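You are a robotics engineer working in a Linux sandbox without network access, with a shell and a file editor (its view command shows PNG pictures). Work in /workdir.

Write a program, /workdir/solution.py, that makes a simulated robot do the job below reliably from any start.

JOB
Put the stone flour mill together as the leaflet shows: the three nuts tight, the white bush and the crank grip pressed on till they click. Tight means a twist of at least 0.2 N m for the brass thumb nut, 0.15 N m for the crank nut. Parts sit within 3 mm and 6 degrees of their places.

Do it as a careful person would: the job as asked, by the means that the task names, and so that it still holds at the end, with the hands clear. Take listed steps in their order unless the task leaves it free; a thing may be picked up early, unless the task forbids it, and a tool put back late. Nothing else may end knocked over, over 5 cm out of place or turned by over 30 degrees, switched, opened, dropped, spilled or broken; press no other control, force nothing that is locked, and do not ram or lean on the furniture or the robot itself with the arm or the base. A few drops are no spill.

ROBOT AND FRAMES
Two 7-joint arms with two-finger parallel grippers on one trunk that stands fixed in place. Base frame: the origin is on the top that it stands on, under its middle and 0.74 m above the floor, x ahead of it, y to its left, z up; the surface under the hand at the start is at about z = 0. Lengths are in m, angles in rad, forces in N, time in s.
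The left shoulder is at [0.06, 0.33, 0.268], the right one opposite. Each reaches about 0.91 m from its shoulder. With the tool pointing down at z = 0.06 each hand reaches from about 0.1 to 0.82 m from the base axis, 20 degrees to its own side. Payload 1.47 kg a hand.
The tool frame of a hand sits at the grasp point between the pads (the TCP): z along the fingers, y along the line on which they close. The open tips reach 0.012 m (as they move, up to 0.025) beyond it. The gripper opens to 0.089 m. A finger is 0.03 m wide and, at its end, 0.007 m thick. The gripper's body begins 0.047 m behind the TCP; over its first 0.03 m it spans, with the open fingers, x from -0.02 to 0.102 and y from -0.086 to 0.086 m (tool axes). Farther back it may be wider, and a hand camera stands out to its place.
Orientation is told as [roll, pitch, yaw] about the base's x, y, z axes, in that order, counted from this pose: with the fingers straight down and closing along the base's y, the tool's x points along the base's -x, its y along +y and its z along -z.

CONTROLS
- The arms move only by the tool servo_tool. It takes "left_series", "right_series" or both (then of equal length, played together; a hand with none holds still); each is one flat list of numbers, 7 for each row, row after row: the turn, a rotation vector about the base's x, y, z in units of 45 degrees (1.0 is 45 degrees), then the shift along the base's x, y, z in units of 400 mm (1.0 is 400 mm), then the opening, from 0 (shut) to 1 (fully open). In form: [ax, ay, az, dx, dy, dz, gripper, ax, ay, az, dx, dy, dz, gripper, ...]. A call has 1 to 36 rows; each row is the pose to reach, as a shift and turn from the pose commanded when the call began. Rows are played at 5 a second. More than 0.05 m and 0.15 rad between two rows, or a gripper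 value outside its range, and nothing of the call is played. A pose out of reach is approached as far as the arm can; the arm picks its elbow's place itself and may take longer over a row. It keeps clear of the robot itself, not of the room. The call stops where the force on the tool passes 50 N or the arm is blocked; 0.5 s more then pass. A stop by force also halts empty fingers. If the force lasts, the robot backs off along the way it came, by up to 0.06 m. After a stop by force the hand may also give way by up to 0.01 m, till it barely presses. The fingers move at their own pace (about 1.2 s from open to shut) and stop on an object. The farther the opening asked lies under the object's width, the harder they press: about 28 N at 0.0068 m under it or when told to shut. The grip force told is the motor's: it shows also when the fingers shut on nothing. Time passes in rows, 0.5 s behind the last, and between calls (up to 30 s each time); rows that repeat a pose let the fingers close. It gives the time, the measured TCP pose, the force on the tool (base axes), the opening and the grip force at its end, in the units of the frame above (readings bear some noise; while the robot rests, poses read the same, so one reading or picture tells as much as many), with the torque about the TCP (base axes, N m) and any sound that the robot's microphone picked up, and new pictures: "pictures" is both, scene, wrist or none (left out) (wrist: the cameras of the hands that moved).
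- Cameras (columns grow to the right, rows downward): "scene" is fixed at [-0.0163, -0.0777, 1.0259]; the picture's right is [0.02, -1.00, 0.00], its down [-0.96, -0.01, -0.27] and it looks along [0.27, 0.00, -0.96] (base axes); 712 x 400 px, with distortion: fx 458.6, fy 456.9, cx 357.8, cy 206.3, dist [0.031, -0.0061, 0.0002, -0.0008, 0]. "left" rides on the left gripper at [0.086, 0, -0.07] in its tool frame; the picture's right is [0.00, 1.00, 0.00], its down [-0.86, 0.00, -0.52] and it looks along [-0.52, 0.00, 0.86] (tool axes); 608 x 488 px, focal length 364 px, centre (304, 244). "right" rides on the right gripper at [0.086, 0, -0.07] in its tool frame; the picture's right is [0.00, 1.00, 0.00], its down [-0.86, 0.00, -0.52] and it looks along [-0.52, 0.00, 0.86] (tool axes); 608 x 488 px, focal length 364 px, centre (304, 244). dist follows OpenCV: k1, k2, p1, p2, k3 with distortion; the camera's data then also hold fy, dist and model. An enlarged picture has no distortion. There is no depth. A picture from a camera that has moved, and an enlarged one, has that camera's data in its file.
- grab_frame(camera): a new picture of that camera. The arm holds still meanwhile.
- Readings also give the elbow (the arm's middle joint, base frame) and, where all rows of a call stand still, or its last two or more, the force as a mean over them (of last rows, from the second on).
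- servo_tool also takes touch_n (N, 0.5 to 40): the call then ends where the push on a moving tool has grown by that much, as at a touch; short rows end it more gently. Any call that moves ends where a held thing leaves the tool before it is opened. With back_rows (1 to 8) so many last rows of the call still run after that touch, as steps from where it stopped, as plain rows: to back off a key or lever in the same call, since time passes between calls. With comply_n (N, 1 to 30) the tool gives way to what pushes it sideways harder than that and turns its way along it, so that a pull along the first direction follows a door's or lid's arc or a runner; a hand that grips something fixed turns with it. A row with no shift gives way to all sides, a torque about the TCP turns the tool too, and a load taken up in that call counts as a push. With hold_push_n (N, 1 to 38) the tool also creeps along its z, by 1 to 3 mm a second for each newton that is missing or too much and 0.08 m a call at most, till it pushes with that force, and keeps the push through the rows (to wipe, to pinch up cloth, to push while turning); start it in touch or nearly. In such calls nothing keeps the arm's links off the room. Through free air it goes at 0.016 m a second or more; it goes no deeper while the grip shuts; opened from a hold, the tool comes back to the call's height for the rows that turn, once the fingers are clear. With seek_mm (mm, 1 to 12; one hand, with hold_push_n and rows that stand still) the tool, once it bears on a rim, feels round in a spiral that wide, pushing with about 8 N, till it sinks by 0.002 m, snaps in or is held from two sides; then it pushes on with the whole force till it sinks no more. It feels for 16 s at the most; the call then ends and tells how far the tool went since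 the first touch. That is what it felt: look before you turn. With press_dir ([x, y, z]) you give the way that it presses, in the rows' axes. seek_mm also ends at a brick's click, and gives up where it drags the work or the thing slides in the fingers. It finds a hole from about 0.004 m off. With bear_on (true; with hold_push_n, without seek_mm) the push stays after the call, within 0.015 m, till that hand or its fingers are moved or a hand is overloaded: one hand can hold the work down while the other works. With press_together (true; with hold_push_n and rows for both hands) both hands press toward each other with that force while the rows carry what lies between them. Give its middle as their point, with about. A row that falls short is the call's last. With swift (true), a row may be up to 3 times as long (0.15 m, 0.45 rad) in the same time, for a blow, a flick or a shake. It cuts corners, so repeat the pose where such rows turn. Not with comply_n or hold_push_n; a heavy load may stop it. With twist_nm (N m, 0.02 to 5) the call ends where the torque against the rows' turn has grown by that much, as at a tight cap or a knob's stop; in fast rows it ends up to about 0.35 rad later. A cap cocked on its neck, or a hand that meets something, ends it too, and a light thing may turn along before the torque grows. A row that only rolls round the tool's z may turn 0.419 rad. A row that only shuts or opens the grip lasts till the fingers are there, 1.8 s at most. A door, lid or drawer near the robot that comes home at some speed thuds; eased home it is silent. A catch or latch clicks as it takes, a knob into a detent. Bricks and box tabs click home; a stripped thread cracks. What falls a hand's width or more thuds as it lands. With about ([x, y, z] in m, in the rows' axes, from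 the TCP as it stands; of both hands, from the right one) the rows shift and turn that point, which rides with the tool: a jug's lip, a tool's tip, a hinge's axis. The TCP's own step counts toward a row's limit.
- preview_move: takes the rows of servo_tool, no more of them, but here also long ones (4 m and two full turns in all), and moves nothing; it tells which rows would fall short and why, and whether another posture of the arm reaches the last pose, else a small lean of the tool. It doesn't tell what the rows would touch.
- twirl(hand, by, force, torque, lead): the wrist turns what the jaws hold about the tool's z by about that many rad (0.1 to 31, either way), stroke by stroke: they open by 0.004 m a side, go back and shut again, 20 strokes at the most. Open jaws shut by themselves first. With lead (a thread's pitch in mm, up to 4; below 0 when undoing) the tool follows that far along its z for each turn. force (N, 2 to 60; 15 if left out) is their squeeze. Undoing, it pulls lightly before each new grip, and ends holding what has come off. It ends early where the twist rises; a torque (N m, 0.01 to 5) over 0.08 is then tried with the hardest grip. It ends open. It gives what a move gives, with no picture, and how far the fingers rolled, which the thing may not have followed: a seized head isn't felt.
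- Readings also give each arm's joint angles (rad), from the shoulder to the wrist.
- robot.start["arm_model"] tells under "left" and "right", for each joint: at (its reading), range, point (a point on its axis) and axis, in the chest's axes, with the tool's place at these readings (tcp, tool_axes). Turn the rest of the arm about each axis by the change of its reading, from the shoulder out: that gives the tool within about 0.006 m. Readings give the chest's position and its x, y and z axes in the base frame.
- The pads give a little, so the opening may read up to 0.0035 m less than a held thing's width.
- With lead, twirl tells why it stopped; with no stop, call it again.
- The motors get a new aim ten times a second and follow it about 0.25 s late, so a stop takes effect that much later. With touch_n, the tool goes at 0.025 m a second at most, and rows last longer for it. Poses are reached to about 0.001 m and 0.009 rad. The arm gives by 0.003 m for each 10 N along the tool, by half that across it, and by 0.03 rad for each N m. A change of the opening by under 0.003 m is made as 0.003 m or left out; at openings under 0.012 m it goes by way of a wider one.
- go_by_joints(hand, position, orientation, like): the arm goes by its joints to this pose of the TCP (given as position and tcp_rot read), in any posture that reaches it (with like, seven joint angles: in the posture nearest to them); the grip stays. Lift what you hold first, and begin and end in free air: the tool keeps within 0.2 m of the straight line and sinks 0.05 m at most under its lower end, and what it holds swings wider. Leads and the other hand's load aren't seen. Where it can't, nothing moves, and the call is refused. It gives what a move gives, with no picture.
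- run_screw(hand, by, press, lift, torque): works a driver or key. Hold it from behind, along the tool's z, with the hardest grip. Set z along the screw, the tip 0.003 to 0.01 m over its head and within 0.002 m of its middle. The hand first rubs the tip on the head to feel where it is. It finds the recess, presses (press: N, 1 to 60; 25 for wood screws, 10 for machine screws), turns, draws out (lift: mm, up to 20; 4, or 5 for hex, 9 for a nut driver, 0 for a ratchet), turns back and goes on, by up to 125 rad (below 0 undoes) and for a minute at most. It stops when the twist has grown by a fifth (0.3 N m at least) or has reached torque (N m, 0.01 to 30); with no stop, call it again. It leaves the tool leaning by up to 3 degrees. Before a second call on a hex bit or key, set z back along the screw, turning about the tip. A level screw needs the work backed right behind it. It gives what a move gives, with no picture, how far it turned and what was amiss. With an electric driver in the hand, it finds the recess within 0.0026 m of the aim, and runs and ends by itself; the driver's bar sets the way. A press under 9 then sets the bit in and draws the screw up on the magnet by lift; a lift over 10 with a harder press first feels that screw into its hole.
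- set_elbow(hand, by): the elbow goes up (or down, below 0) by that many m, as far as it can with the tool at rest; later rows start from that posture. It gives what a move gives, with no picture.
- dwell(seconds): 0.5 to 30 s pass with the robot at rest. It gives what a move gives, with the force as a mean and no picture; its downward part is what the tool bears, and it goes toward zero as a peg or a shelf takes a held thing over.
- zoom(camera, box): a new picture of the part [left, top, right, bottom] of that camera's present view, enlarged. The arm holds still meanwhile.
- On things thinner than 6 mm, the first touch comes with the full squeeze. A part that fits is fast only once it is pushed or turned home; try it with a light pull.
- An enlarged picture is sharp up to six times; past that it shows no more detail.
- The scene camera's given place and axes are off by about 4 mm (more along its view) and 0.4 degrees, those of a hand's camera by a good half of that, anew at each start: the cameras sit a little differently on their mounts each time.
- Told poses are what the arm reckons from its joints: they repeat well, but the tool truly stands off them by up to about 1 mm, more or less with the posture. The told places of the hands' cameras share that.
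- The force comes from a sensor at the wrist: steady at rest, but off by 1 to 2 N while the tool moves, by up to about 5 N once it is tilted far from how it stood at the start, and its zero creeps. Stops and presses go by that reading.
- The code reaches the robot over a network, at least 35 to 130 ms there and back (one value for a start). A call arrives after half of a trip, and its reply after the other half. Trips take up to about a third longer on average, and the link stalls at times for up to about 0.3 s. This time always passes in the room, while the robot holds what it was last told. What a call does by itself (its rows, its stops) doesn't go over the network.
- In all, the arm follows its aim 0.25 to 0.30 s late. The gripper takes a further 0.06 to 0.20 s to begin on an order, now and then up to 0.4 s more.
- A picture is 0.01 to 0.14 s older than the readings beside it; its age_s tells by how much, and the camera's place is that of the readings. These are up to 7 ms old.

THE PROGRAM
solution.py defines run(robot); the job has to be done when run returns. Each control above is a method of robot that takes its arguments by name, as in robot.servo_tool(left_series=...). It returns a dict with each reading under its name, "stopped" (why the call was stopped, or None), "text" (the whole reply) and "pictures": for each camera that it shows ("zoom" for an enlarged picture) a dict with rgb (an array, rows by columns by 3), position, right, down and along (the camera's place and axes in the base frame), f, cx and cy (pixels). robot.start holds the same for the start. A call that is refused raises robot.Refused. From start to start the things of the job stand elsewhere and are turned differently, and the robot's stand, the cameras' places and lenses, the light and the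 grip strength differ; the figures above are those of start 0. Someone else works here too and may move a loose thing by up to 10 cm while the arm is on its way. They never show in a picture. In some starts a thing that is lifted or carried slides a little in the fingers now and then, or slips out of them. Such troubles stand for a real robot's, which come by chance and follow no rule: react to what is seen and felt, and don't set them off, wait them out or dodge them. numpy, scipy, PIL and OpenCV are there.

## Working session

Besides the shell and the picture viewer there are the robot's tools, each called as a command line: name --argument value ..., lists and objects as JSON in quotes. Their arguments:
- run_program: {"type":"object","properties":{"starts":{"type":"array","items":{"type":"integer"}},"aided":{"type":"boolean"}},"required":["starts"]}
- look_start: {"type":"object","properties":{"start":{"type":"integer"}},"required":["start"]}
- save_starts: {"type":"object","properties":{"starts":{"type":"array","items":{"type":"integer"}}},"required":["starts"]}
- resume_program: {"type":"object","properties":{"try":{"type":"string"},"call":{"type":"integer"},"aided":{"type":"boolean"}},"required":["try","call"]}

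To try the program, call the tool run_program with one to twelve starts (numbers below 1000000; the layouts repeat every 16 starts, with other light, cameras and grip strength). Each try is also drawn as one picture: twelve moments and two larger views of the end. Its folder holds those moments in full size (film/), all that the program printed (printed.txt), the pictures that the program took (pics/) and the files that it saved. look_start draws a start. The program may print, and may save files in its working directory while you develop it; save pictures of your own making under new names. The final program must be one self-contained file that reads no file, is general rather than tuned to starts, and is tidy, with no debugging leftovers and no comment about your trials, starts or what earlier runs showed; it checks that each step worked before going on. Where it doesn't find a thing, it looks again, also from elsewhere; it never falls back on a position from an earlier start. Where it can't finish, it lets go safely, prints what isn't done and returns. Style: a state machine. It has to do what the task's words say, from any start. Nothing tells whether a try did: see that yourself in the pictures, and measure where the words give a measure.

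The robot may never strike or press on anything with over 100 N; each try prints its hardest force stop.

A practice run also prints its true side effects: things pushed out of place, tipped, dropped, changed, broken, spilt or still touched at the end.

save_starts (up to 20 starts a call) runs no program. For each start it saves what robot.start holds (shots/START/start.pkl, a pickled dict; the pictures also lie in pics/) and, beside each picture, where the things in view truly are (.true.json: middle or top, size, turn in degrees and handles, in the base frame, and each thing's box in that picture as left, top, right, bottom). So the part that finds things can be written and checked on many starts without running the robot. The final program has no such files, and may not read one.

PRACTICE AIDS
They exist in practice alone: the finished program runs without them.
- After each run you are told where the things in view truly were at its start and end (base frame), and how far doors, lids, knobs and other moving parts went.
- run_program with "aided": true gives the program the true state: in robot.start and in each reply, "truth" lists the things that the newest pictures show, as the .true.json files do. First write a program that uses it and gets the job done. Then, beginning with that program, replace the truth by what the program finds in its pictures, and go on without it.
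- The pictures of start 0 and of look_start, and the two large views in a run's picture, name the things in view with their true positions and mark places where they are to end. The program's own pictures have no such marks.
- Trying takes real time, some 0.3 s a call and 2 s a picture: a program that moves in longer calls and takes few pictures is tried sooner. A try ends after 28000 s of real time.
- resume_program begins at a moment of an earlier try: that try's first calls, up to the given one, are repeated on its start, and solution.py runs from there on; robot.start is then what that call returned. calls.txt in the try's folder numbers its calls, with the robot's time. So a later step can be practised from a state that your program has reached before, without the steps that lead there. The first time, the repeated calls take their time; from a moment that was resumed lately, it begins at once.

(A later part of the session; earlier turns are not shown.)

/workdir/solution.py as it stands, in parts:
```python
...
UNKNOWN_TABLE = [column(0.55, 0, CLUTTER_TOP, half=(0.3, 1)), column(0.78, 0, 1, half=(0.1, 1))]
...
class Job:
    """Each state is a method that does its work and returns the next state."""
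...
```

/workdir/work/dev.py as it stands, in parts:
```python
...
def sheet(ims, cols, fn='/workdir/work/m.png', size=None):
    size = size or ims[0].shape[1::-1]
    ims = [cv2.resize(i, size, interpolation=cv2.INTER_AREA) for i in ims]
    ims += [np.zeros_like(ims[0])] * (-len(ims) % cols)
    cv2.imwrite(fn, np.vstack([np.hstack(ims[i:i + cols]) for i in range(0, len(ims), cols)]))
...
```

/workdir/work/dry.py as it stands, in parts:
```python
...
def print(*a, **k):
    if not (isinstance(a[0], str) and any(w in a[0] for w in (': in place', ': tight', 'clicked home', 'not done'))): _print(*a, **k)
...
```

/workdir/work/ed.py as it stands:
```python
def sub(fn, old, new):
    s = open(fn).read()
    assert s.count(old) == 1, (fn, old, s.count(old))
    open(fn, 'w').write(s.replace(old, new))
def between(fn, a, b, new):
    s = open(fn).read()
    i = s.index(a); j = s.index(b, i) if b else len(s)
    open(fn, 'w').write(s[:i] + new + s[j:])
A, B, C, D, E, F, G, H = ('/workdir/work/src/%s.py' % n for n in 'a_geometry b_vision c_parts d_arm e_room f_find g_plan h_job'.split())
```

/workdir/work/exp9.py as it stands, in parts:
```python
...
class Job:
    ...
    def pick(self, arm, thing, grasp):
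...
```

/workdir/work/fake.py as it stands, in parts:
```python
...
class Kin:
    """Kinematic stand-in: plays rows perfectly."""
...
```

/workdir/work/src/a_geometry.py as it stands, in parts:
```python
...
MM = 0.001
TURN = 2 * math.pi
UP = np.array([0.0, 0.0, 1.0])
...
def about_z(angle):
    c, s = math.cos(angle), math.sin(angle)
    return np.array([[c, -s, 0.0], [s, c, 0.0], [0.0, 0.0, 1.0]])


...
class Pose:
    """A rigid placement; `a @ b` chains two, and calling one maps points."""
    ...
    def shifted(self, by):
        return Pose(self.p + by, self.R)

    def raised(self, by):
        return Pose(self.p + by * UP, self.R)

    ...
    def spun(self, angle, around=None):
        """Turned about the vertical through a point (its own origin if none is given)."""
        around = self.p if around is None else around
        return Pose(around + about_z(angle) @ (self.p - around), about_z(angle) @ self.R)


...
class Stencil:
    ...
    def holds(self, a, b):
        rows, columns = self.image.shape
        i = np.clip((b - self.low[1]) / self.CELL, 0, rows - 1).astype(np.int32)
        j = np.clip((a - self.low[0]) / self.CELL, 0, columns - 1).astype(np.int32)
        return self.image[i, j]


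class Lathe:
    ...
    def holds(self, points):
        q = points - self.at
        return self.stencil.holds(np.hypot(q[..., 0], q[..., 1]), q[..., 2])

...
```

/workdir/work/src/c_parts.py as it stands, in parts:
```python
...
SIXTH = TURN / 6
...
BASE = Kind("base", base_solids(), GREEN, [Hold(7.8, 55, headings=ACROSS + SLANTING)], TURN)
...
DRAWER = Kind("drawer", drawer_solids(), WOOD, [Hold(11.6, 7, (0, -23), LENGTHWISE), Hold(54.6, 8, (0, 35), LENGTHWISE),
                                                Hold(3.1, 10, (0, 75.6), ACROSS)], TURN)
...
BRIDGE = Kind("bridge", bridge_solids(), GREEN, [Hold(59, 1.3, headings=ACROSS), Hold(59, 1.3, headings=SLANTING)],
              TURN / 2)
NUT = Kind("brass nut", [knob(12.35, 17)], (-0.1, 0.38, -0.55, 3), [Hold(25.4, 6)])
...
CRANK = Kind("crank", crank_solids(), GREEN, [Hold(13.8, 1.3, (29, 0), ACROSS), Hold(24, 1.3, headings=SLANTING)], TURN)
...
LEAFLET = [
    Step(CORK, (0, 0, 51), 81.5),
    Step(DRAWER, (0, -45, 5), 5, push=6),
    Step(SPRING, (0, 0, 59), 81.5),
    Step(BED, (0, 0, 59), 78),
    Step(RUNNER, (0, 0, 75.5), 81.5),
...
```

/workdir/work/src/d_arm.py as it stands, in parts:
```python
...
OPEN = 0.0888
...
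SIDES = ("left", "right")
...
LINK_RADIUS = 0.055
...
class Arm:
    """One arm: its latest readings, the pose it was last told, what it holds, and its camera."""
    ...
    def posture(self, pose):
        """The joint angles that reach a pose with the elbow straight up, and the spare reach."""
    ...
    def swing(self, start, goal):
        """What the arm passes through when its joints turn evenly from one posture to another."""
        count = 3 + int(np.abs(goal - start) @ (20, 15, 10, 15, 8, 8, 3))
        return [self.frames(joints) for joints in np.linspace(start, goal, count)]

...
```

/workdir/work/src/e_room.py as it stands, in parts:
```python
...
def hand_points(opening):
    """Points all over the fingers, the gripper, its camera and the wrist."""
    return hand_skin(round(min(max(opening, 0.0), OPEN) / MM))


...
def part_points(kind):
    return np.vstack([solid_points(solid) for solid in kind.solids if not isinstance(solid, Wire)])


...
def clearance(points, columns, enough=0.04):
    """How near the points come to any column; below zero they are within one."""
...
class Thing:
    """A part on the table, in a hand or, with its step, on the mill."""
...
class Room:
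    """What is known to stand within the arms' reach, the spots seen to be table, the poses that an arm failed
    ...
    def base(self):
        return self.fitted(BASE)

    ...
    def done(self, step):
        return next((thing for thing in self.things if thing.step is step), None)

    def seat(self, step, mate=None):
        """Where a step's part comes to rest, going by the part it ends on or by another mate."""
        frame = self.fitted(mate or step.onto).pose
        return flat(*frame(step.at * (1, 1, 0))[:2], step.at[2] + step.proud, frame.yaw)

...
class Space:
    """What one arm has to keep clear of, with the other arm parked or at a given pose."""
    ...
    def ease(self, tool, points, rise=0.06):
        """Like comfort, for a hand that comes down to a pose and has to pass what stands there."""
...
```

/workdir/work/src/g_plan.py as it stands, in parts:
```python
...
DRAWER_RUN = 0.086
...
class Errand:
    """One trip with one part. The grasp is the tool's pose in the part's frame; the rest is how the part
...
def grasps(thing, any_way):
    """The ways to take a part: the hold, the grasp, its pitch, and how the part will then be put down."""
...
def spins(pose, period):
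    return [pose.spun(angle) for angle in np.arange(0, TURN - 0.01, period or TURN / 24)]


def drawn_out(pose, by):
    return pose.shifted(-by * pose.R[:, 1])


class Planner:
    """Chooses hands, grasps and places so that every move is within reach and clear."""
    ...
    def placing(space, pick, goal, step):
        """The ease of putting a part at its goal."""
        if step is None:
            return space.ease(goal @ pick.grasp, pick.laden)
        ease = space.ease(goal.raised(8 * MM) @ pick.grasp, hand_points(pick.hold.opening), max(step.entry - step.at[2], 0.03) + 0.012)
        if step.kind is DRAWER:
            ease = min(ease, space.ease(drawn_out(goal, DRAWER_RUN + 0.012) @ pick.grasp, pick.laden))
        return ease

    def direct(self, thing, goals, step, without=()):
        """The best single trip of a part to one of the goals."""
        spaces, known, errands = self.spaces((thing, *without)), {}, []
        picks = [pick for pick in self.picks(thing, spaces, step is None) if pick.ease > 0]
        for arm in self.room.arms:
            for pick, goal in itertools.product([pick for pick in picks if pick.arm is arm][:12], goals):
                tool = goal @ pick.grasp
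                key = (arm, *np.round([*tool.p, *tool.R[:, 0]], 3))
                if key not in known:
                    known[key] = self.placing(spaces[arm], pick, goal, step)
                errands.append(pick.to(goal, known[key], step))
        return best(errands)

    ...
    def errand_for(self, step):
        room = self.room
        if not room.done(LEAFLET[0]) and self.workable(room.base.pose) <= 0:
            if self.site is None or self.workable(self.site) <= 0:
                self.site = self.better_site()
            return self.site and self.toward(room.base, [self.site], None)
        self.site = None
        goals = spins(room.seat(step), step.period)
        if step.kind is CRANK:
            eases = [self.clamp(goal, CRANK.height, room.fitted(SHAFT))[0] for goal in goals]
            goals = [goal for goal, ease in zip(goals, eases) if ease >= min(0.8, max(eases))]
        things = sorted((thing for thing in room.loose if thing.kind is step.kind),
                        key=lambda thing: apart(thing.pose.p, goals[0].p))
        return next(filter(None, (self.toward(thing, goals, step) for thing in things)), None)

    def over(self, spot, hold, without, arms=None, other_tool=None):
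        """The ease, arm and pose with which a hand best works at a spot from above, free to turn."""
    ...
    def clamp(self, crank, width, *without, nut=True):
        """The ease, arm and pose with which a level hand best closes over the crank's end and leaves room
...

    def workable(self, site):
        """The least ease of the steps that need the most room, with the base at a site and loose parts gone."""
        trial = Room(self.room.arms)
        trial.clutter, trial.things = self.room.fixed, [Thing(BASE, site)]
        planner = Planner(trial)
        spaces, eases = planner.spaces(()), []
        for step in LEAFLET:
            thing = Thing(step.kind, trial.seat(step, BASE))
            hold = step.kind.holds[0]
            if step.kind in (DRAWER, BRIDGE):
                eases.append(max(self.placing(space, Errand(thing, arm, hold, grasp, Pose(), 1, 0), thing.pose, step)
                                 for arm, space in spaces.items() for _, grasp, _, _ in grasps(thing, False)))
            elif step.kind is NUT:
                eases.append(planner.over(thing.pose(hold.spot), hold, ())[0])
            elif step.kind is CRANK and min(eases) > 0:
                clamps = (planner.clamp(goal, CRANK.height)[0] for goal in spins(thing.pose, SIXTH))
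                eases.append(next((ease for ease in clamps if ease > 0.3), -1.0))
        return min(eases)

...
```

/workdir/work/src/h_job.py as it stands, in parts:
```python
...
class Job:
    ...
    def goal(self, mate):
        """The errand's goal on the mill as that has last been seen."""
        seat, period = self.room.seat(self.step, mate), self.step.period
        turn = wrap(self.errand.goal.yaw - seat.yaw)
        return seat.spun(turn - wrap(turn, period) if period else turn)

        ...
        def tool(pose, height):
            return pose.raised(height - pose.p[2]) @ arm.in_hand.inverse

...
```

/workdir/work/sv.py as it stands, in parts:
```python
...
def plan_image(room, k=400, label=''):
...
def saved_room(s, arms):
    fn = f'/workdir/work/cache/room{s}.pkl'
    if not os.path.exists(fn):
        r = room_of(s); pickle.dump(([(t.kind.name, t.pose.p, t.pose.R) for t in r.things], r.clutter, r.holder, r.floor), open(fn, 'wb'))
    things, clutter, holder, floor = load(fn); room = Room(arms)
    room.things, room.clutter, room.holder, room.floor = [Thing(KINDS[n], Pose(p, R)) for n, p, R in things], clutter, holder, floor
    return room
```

```bash
cd /workdir/work; cat > e7.py <<'EOF'
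from ed import *
between(G, "        ease = space.ease(goal.raised(8 * MM)", "    def direct", '''        points = hand_points(pick.hold.opening)
        if step.kind is DRAWER:
            return min(space.ease(drawn_out(goal, 8 * MM) @ pick.grasp, points),
                       space.ease(drawn_out(goal, DRAWER_RUN + 0.012) @ pick.grasp, pick.laden))
        return space.ease(goal.raised(0.01) @ pick.grasp, points, max(step.entry - step.at[2], 0.03) + 0.01)

''')
between(G, "    def workable(self, site):", None, '''    def workable(self, site, least):
        """Whether the steps that need the most room have this much ease, with the base at a site
        and loose parts gone."""
        trial = Room(self.room.arms)
        trial.clutter, trial.things = self.room.fixed, [Thing(BASE, site)]
        planner = Planner(trial)
        spaces = planner.spaces(())

        def eases(step):
            thing, hold = Thing(step.kind, trial.seat(step, BASE)), step.kind.holds[0]
            if step.kind is NUT:
                return [planner.over(thing.pose(hold.spot), hold, ())[0]]
            if step.kind is CRANK:
                return (planner.clamp(goal, CRANK.height)[0] for goal in spins(thing.pose, SIXTH))
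            return (self.placing(space, Errand(thing, arm, hold, grasp, Pose(), 1, 0), thing.pose, step)
                    for arm, space in spaces.items() for _, grasp, _, _ in grasps(thing, False))

        return all(any(ease > least for ease in eases(step))
                   for step in LEAFLET if step.kind in (DRAWER, BRIDGE, NUT, CRANK))

    def better_site(self):
        """A workable site for the base, as near as may be to where it stands, with few parts in the way."""
        room, sites, outline = self.room, [], part_points(BASE)[::3] * (1, 1, 0)
        shifts = [0 * UP] + [about_z(i * TURN / 12)[0] * far for far in (0.02, 0.04, 0.09, 0.15, 0.22) for i in range(12)]
        for shift, turn in itertools.product(shifts, (0, -0.2, 0.2, -0.42, 0.42, -0.9, 0.9, -1.6, 1.6, math.pi)):
            site, far = room.base.pose.shifted(shift).spun(turn), np.linalg.norm(shift)
            if site.p[0] > 0.15 and clearance(site(outline), room.fixed) > 0.02:
                in_way = sum(clearance(site(outline), thing.columns) < 0.008 for thing in room.loose)
                sites.append((0.7 * in_way + 10 * far + abs(turn) + 3 * (far > 0.05 or abs(turn) > 0.5), site))
        sites.sort(key=lambda pair: pair[0])
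        return next((site for _, site in sites if self.workable(site, 0.6)), None)
''')
sub(G, '''        if not room.done(LEAFLET[0]) and self.workable(room.base.pose) <= 0:
            if self.site is None or self.workable(self.site) <= 0:''', '''        if not room.done(LEAFLET[0]) and not self.workable(room.base.pose, 0.1):
            if self.site is None or not self.workable(self.site, 0.1):''')
EOF
python3 e7.py
(timeout 570 python3 dry.py 0,1,2,3,4,5,6,7 > a.txt 2>&1 & timeout 570 python3 dry.py 8,9,10,11,12,13,14,15 > b.txt 2>&1; wait); cat a.txt b.txt | sed 's/array//g; s/ lean 0.00//; s/ cpu 0$//' | cut -c1-170 | head -170
```

```text
layout 0
   cork pad: cork pad right from [0.13 0.04] to SEAT ease 0.26 w 47
   drawer: drawer right from [ 0.19 -0.29] to (([ 0.24, -0.29]), 150) ease 1.18 w 3 lean 0.40
   drawer: pillar right from [ 0.32 -0.14] to (([ 0.18, -0.06]), 0) ease 1.16 w 18 lean 0.20
   drawer: pillar right from [ 0.32 -0.08] to (([0.18, 0.01]), 30) ease 1.11 w 18 lean 0.20
   bed stone: bed stone right from [0.17 0.27] to (([0.23, 0.17]), 60) ease 1.09 w 48 lean 0.40
   runner stone: runner stone right from [0.1  0.16] to (([0.17, 0.12]), 30) ease 1.16 w 48 lean 0.40
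   brass nut: brass nut right from [ 0.08 -0.09] to SEAT ease 0.18 w 25
   NO ROUTE right [ 0.28 -0.73  0.34] -> [ 0.076 -0.087  0.072] load None comfort -1.00 locate
brass nut: could not look at a part from close by: the right hand did not get there
   brass nut: brass nut right from [ 0.08 -0.09] to SEAT ease 0.10 w 25
   NO ROUTE right [ 0.28 -0.73  0.34] -> [ 0.076 -0.087  0.072] load None comfort -1.00 locate
brass nut: could not look at a part from close by: the right hand did not get there
   brass nut: brass nut left from [ 0.08 -0.09] to SEAT ease 0.04 w 25
   NO ROUTE left [0.28 0.73 0.34] -> [ 0.076 -0.087  0.072] load None comfort -1.00 locate
brass nut: could not look at a part from close by: the left hand did not get there
   brass nut: brass nut left from [ 0.08 -0.09] to SEAT ease 0.03 w 25
   NO ROUTE left [0.28 0.73 0.34] -> [ 0.076 -0.087  0.072] load None comfort -1.00 locate
brass nut: could not look at a part from close by: the left hand did not get there
   brass nut: brass nut left from [ 0.08 -0.09] to (([ 0.15, -0.06]), -30) ease 0.92 w 25 lean 0.40 cpu 1
   brass nut: brass nut left from [ 0.15 -0.06] to SEAT ease 0.48 w 25
   crank grip: crank grip left from [0.3  0.27] to (([0.49, 0.06]), -120) ease 0.51 w 25 lean 0.60 cpu 1
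   => finished True trips 30 sim 569 calls 349 cpu 17
layout 1
   drawer: brass nut right from [0.26 0.04] to (([0.3 , 0.15]), 0) ease 1.10 w 25 lean 0.20
   drawer: drawer right from [ 0.12 -0.01] to SEAT ease 0.33 w 12
   spring: spring left from [0.43 0.34] to SEAT ease 0.36 w 14
   bed stone: bed stone left from [0.05 0.16] to (([0.14, 0.12]), 150) ease 0.99 w 48 lean 0.40
   NO ROUTE left [0.359 0.025 0.129] -> [0.049 0.16  0.071] load None comfort -1.00 locate
bed stone: could not look at a part from close by: the left hand did not get there
   bed stone: bed stone left from [0.05 0.16] to (([0.14, 0.12]), 60) ease 0.58 w 48 lean 0.20
   NO ROUTE left [0.359 0.025 0.129] -> [0.053 0.164 0.071] load None comfort -1.00 locate
bed stone: could not look at a part from close by: the left hand did not get there
   bed stone: bed stone left from [0.05 0.16] to (([0.14, 0.12]), 0) ease 0.49 w 48 lean 0.40
   runner stone: runner stone left from [0.58 0.12] to (([0.58, 0.14]), 0) ease 1.11 w 48 lean 0.40 cpu 1
   pillar: pillar left from [ 0.49 -0.04] to SEAT ease 0.27 w 18
   bridge: bridge left from [0.26 0.35] to SEAT ease 0.26 w 59
   brass nut: brass nut right from [ 0.06 -0.14] to SEAT ease 0.33 w 25
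   washer: washer left from [0.44 0.42] to SEAT ease 0.45 w 21
   crank nut: crank nut left from [0.44 0.27] to SEAT ease 0.48 w 27
crank grip: found no way to bring it
   RESURVEY
   => finished False trips 23 sim 432 calls 269 cpu 13
layout 2
   pillar: pillar right from [ 0.14 -0.2 ] to (([ 0.23, -0.07]), -60) ease 1.12 w 18 lean 0.40
   pillar: pillar left from [ 0.13 -0.25] to (([ 0.23, -0.09]), -60) ease 0.58 w 18 lean 0.40
   casing: casing left from [0.2  0.26] to (([0.25, 0.22]), 0) ease 1.18 w 60 lean 0.40
   brass nut: brass nut left from [ 0.51 -0.3 ] to (([ 0.41, -0.1 ]), 90) ease 0.35 w 25 lean 0.40 cpu 1
   bush: bush right from [ 0.39 -0.35] to SEAT ease 0.35 w 27
   crank: crank right from [ 0.41 -0.29] to SEAT ease 0.33 w 14 cpu 1
   washer: washer left from [0.2  0.43] to (([0.25, 0.3 ]), -30) ease 1.13 w 21 lean 0.40 cpu 1
   washer: washer left from [0.25 0.3 ] to SEAT ease 0.28 w 21
   crank nut: crank nut left from [0.39 0.42] to SEAT ease 0.35 w 27
crank grip: found no way to bring it
   RESURVEY
   => finished False trips 23 sim 465 calls 283 cpu 12
layout 3
      ?? limit right [ 0.44  -0.302  0.32 ] [ 0.072 -0.333  0.     2.115 -0.     1.362 -3.07 ] 0.21644107807081092
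   cork pad: base left from [ 0.35 -0.08] to (([ 0.31, -0.08]), 138) ease 1.14 w 8 cpu 3
   cork pad: cork pad left from [0.16 0.27] to (([0.25, 0.22]), 0) ease 0.65 w 47 lean 0.40 cpu 1
   drawer: casing right from [0.42 0.08] to (([0.31, 0.15]), 30) ease 1.17 w 60
   bed stone: bed stone right from [0.16 0.  ] to SEAT ease 0.24 w 48
   brass nut: brass nut left from [ 0.19 -0.08] to SEAT ease 0.45 w 25
shaft: found no way to bring it
   RESURVEY
   => finished False trips 15 sim 293 calls 179 cpu 10
layout 4
   drawer: drawer left from [ 0.21 -0.17] to (([ 0.22, -0.13]), -150) ease 1.12 w 55
   drawer: washer right from [0.27 0.06] to (([0.31, 0.15]), -90) ease 0.60 w 21
   drawer: drawer left from [ 0.23 -0.15] to SEAT ease 0.30 w 12
   spring: spring left from [0.37 0.36] to SEAT ease 0.18 w 14
   bed stone: bed stone left from [0.2  0.23] to (([0.22, 0.18]), 0) ease 1.08 w 48 lean 0.40 cpu 1
   pillar: pillar left from [ 0.21 -0.34] to (([ 0.28, -0.15]), -30) ease 1.16 w 18 lean 0.40
   brass nut: brass nut left from [ 0.17 -0.25] to (([ 0.23, -0.15]), -60) ease 1.16 w 25 lean 0.40
   lid: lid right from [ 0.39 -0.36] to SEAT ease 0.27 w 59
   bush: bush right from [ 0.22 -0.41] to (([ 0.26, -0.26]), 30) ease 1.16 w 27 lean 0.20 cpu 1
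   washer: washer right from [0.31 0.15] to (([0.34, 0.18]), -90) ease 1.11 w 21 lean 0.40 cpu 1
   crank grip: crank grip right from [0.6  0.09] to (([0.54, 0.15]), -30) ease 0.15 w 25 lean 0.60
   => finished True trips 27 sim 596 calls 355 cpu 14
layout 5
   cork pad: base right from [0.22 0.07] to (([0.24, 0.07]), 178) ease 1.16 w 8 cpu 1
   drawer: drawer left from [ 0.29 -0.11] to SEAT ease 0.30 w 12
   spring: spring left from [0.07 0.22] to (([0.1 , 0.14]), 90) ease 0.63 w 14 lean 0.40
   spring: spring left from [0.1  0.14] to SEAT ease 0.43 w 14
   bed stone: bed stone left from [0.35 0.38] to SEAT ease 0.15 w 48
   runner stone: runner stone left from [0.2  0.33] to (([0.26, 0.25]), 0) ease 1.14 w 48 lean 0.40 cpu 1
   pillar: pillar right from [0.11 0.01] to (([ 0.14, -0.02]), 0) ease 0.14 w 18 lean 0.20
   brass nut: brass nut right from [ 0.19 -0.22] to (([ 0.22, -0.07]), 0) ease 1.11 w 25 lean 0.40
   brass nut: brass nut right from [ 0.32 -0.41] to SEAT ease 0.23 w 25
   lid: lid right from [ 0.12 -0.22] to (([ 0.15, -0.15]), 0) ease 1.12 w 59 lean 0.40
   lid: lid right from [ 0.15 -0.15] to SEAT ease 0.45 w 59
   bush: bush right from [ 0.37 -0.35] to SEAT ease 0.33 w 27
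   crank nut: crank nut right from [0.29 0.32] to SEAT ease 0.46 w 27
crank grip: found no way to bring it
   RESURVEY
   => finished False trips 24 sim 477 calls 287 cpu 12
layout 6
   cork pad: base right from [ 0.58 -0.13] to (([ 0.53, -0.05]), 9) ease 1.11 w 8 cpu 2
   drawer: drawer right from [ 0.27 -0.43] to SEAT ease 0.30 w 12
   runner stone: runner stone left from [ 0.16 -0.04] to SEAT ease 0.39 w 48
   bridge: bridge right from [ 0.2  -0.22] to (([ 0.31, -0.17]), 60) ease 1.18 w 59 lean 0.40
   brass nut: brass nut right from [ 0.38 -0.45] to SEAT ease 0.34 w 25
   brass nut: brass nut right from [ 0.16 -0.43] to (([ 0.38, -0.22]), 150) ease 1.14 w 25 lean 0.40
   lid: lid right from [ 0.07 -0.53] to SEAT ease 0.37 w 59
   bush: bush right from [ 0.37 -0.36] to SEAT ease 0.32 w 27
   crank: crank right from [ 0.48 -0.43] to (([ 0.41, -0.33]), -30) ease 0.22 w 24 lean 0.40 cpu 1
   crank: crank right from [ 0.44 -0.34] to SEAT ease 0.29 w 14 cpu 1
   washer: washer right from [0.51 0.13] to SEAT ease 0.28 w 21
   crank nut: crank nut left from [ 0.44 -0.12] to (([ 0.41, -0.12]), 0) ease 1.10 w 27 lean 0.40 cpu 1
   crank grip: crank grip left from [ 0.27 -0.02] to (([ 0.39, -0.09]), 60) ease 0.52 w 25 lean 0.60
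   => finished True trips 25 sim 555 calls 337 cpu 14
layout 7
      ?? limit right [ 0.409 -0.344  0.34 ] [-0.04  -0.437  0.     2.144 -0.001  1.44   3.102] 0.22348079038258056
   cork pad: cork pad right from [ 0.12 -0.01] to (([0.12, 0.09]), 0) ease 0.80 w 47 lean 0.40 cpu 1
   cork pad: cork pad right from [0.12 0.09] to SEAT ease 0.49 w 47
   drawer: casing right from [ 0.23 -0.05] to (([ 0.25, -0.22]), -30) ease 1.16 w 60 lean 0.20
   drawer: drawer left from [ 0.08 -0.14] to SEAT ease 0.21 w 12
   bed stone: bed stone right from [0.2  0.28] to (([0.23, 0.22]), 30) ease 1.16 w 48 lean 0.40
   pillar: pillar right from [ 0.48 -0.14] to SEAT ease 0.36 w 18
   bridge: bridge left from [0.42 0.27] to SEAT ease 0.31 w 59
   brass nut: brass nut left from [ 0.2  -0.31] to (([ 0.25, -0.23]), 0) ease 1.17 w 25 lean 0.40
   lid: lid right from [ 0.29 -0.43] to SEAT ease 0.21 w 59
   bush: bush right from [ 0.39 -0.33] to SEAT ease 0.36 w 27
   crank nut: crank nut left from [0.33 0.35] to SEAT ease 0.17 w 27
crank grip: found no way to bring it
   RESURVEY
   => finished False trips 22 sim 426 calls 270 cpu 9
layout 8
      ?? limit left [0.446 0.294 0.36 ] [ 0.093 -0.303  0.     1.975 -0.002  1.473 -3.048] 0.18351644224808922
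   drawer: runner stone left from [0.26 0.17] to (([0.34, 0.31]), 30) ease 0.92 w 48 lean 0.20
   drawer: drawer right from [ 0.14 -0.16] to SEAT ease 0.31 w 12
   spring: spring right from [0.2  0.22] to (([0.22, 0.22]), 0) ease 0.82 w 14 lean 0.20
   spring: spring right from [0.22 0.22] to SEAT ease 0.33 w 14
   bed stone: bed stone left from [0.14 0.24] to (([0.18, 0.15]), 0) ease 1.02 w 48 lean 0.40 cpu 1
   runner stone: runner stone right from [0.34 0.31] to SEAT ease 0.23 w 48
   casing: casing left from [0.17 0.46] to (([0.2 , 0.49]), -30) ease 1.20 w 60 lean 0.40
   bridge: bridge left from [0.33 0.41] to (([0.23, 0.42]), 180) ease 1.15 w 59 lean 0.40
   bridge: bridge left from [0.23 0.42] to SEAT ease 0.33 w 59
   hopper: hopper left from [ 0.12 -0.  ] to SEAT ease 0.12 w 60
   washer: washer left from [0.44 0.46] to SEAT ease 0.43 w 21
crank grip: found no way to bring it
   RESURVEY
   => finished False trips 23 sim 442 calls 276 cpu 10
layout 9
   NO ROUTE left [0.485 0.347 0.261] -> [0.28 0.73 0.34] load None comfort -1.00 park
mill: could not look over the table and find the parts: the left hand did not get there
cork pad: found no way to bring it
   RESURVEY
   NO ROUTE left [0.485 0.347 0.261] -> [0.28 0.73 0.34] load None comfort -1.00 park
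cork pad: could not take the hands away and report: the left hand did not get there
   => finished False trips 0 sim 0 calls 1 cpu 1
layout 10
   drawer: crank nut left from [0.41 0.21] to (([0.44, 0.28]), 0) ease 1.17 w 27 lean 0.20
   drawer: drawer left from [ 0.27 -0.09] to SEAT ease 0.47 w 12
   spring: spring left from [0.22 0.01] to SEAT ease 0.29 w 14
   casing: casing left from [0.21 0.31] to (([0.25, 0.23]), -30) ease 1.18 w 60 lean 0.40
   bridge: bridge left from [0.66 0.27] to (([0.58, 0.22]), 90) ease 0.41 w 59 lean 0.40
   brass nut: brass nut left from [ 0.13 -0.01] to (([0.18, 0.01]), -30) ease 1.13 w 25 lean 0.40
   brass nut: brass nut left from [0.18 0.01] to SEAT ease 0.34 w 25
   crank: crank right from [ 0.41 -0.32] to SEAT ease 0.30 w 14 cpu 1
   washer: washer left from [0.37 0.31] to SEAT ease 0.21 w 21
   crank nut: crank nut left from [0.44 0.28] to SEAT ease 0.47 w 27
   crank grip: crank grip left from [ 0.46 -0.03] to (([ 0.46, -0.04]), 90) ease 0.27 w 25 lean 1.05
   => finished True trips 24 sim 478 calls 295 cpu 10
layout 11
   cork pad: drawer left from [ 0.24 -0.1 ] to (([0.14, 0.09]), -150) ease 1.03 w 12 lean 0.20 cpu 1
   cork pad: base right from [ 0.08 -0.16] to (([ 0.16, -0.11]), 115) ease 0.74 w 8 lean 0.20
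   drawer: drawer left from [0.15 0.07] to SEAT ease 0.36 w 12
   spring: spring left from [0.32 0.41] to SEAT ease 0.18 w 14
   runner stone: runner stone left from [0.17 0.26] to (([0.17, 0.15]), -60) ease 0.93 w 48 lean 0.40
```

```bash
cd /workdir/work; cat > t9.py <<'EOF'
from fake import *
ims = []
for s in (4, 7, 2, 8):
    rb = Kin(s); room = saved_room(s, [Arm(rb, side) for side in SIDES]); im = plan_image(room, 800, str(s)); ims.append(im[80:700, 230:1130])
sheet(ims, 2)
rb = Kin(9); job = Job(rb); job.room.clutter = UNKNOWN_TABLE; arm = job.arms[0]
sp = Space(job.room, arm, (), job.arms[1].aim); pts = hand_points(OPEN)
print(arm.joints, arm.posture(arm.tool)[0], arm.posture(arm.tool.raised(0.1))[0])
drift = arm.joints - arm.posture(arm.tool)[0]
for t, l in arm.swing(arm.posture(arm.aim.raised(0.08))[0] + drift, arm.posture(arm.parking)[0])[::3]: print(t.p, '%.3f %.3f' % (clearance(t(pts), sp.for_hand), clearance(l, sp.for_links, 0.1) - LINK_RADIUS))
EOF
python3 t9.py
```

```text
[-1.436  1.127  2.007  2.035 -0.976  1.719 -2.396] [-0.039 -0.167  0.     2.128 -0.     1.185  3.105] [-0.039 -0.174  0.     1.849 -0.     1.471  3.105]
[0.483 0.428 0.292] 0.006 0.045
[0.481 0.425 0.27 ] -0.020 0.045
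[0.477 0.426 0.248] -0.045 0.045
[0.472 0.429 0.229] -0.068 0.045
[0.466 0.435 0.212] -0.088 0.045
[0.459 0.443 0.197] -0.106 0.045
[0.451 0.454 0.184] -0.121 0.045
[0.444 0.466 0.175] -0.133 0.045
[0.436 0.48  0.167] -0.141 0.045
[0.428 0.496 0.163] -0.146 0.045
[0.419 0.513 0.161] -0.149 0.045
[0.411 0.53  0.162] -0.148 0.045
[0.403 0.549 0.166] -0.143 0.045
[0.394 0.568 0.172] -0.135 0.045
[0.385 0.587 0.181] -0.122 0.045
[0.376 0.607 0.193] -0.107 0.045
[0.366 0.626 0.207] -0.088 0.045
[0.355 0.646 0.224] -0.067 0.045
[0.343 0.664 0.243] -0.044 0.045
[0.33  0.682 0.265] -0.022 0.045
[0.315 0.699 0.288] 0.001 0.045
[0.298 0.715 0.313] 0.028 0.045
[0.28  0.729 0.339] 0.040 0.045
```

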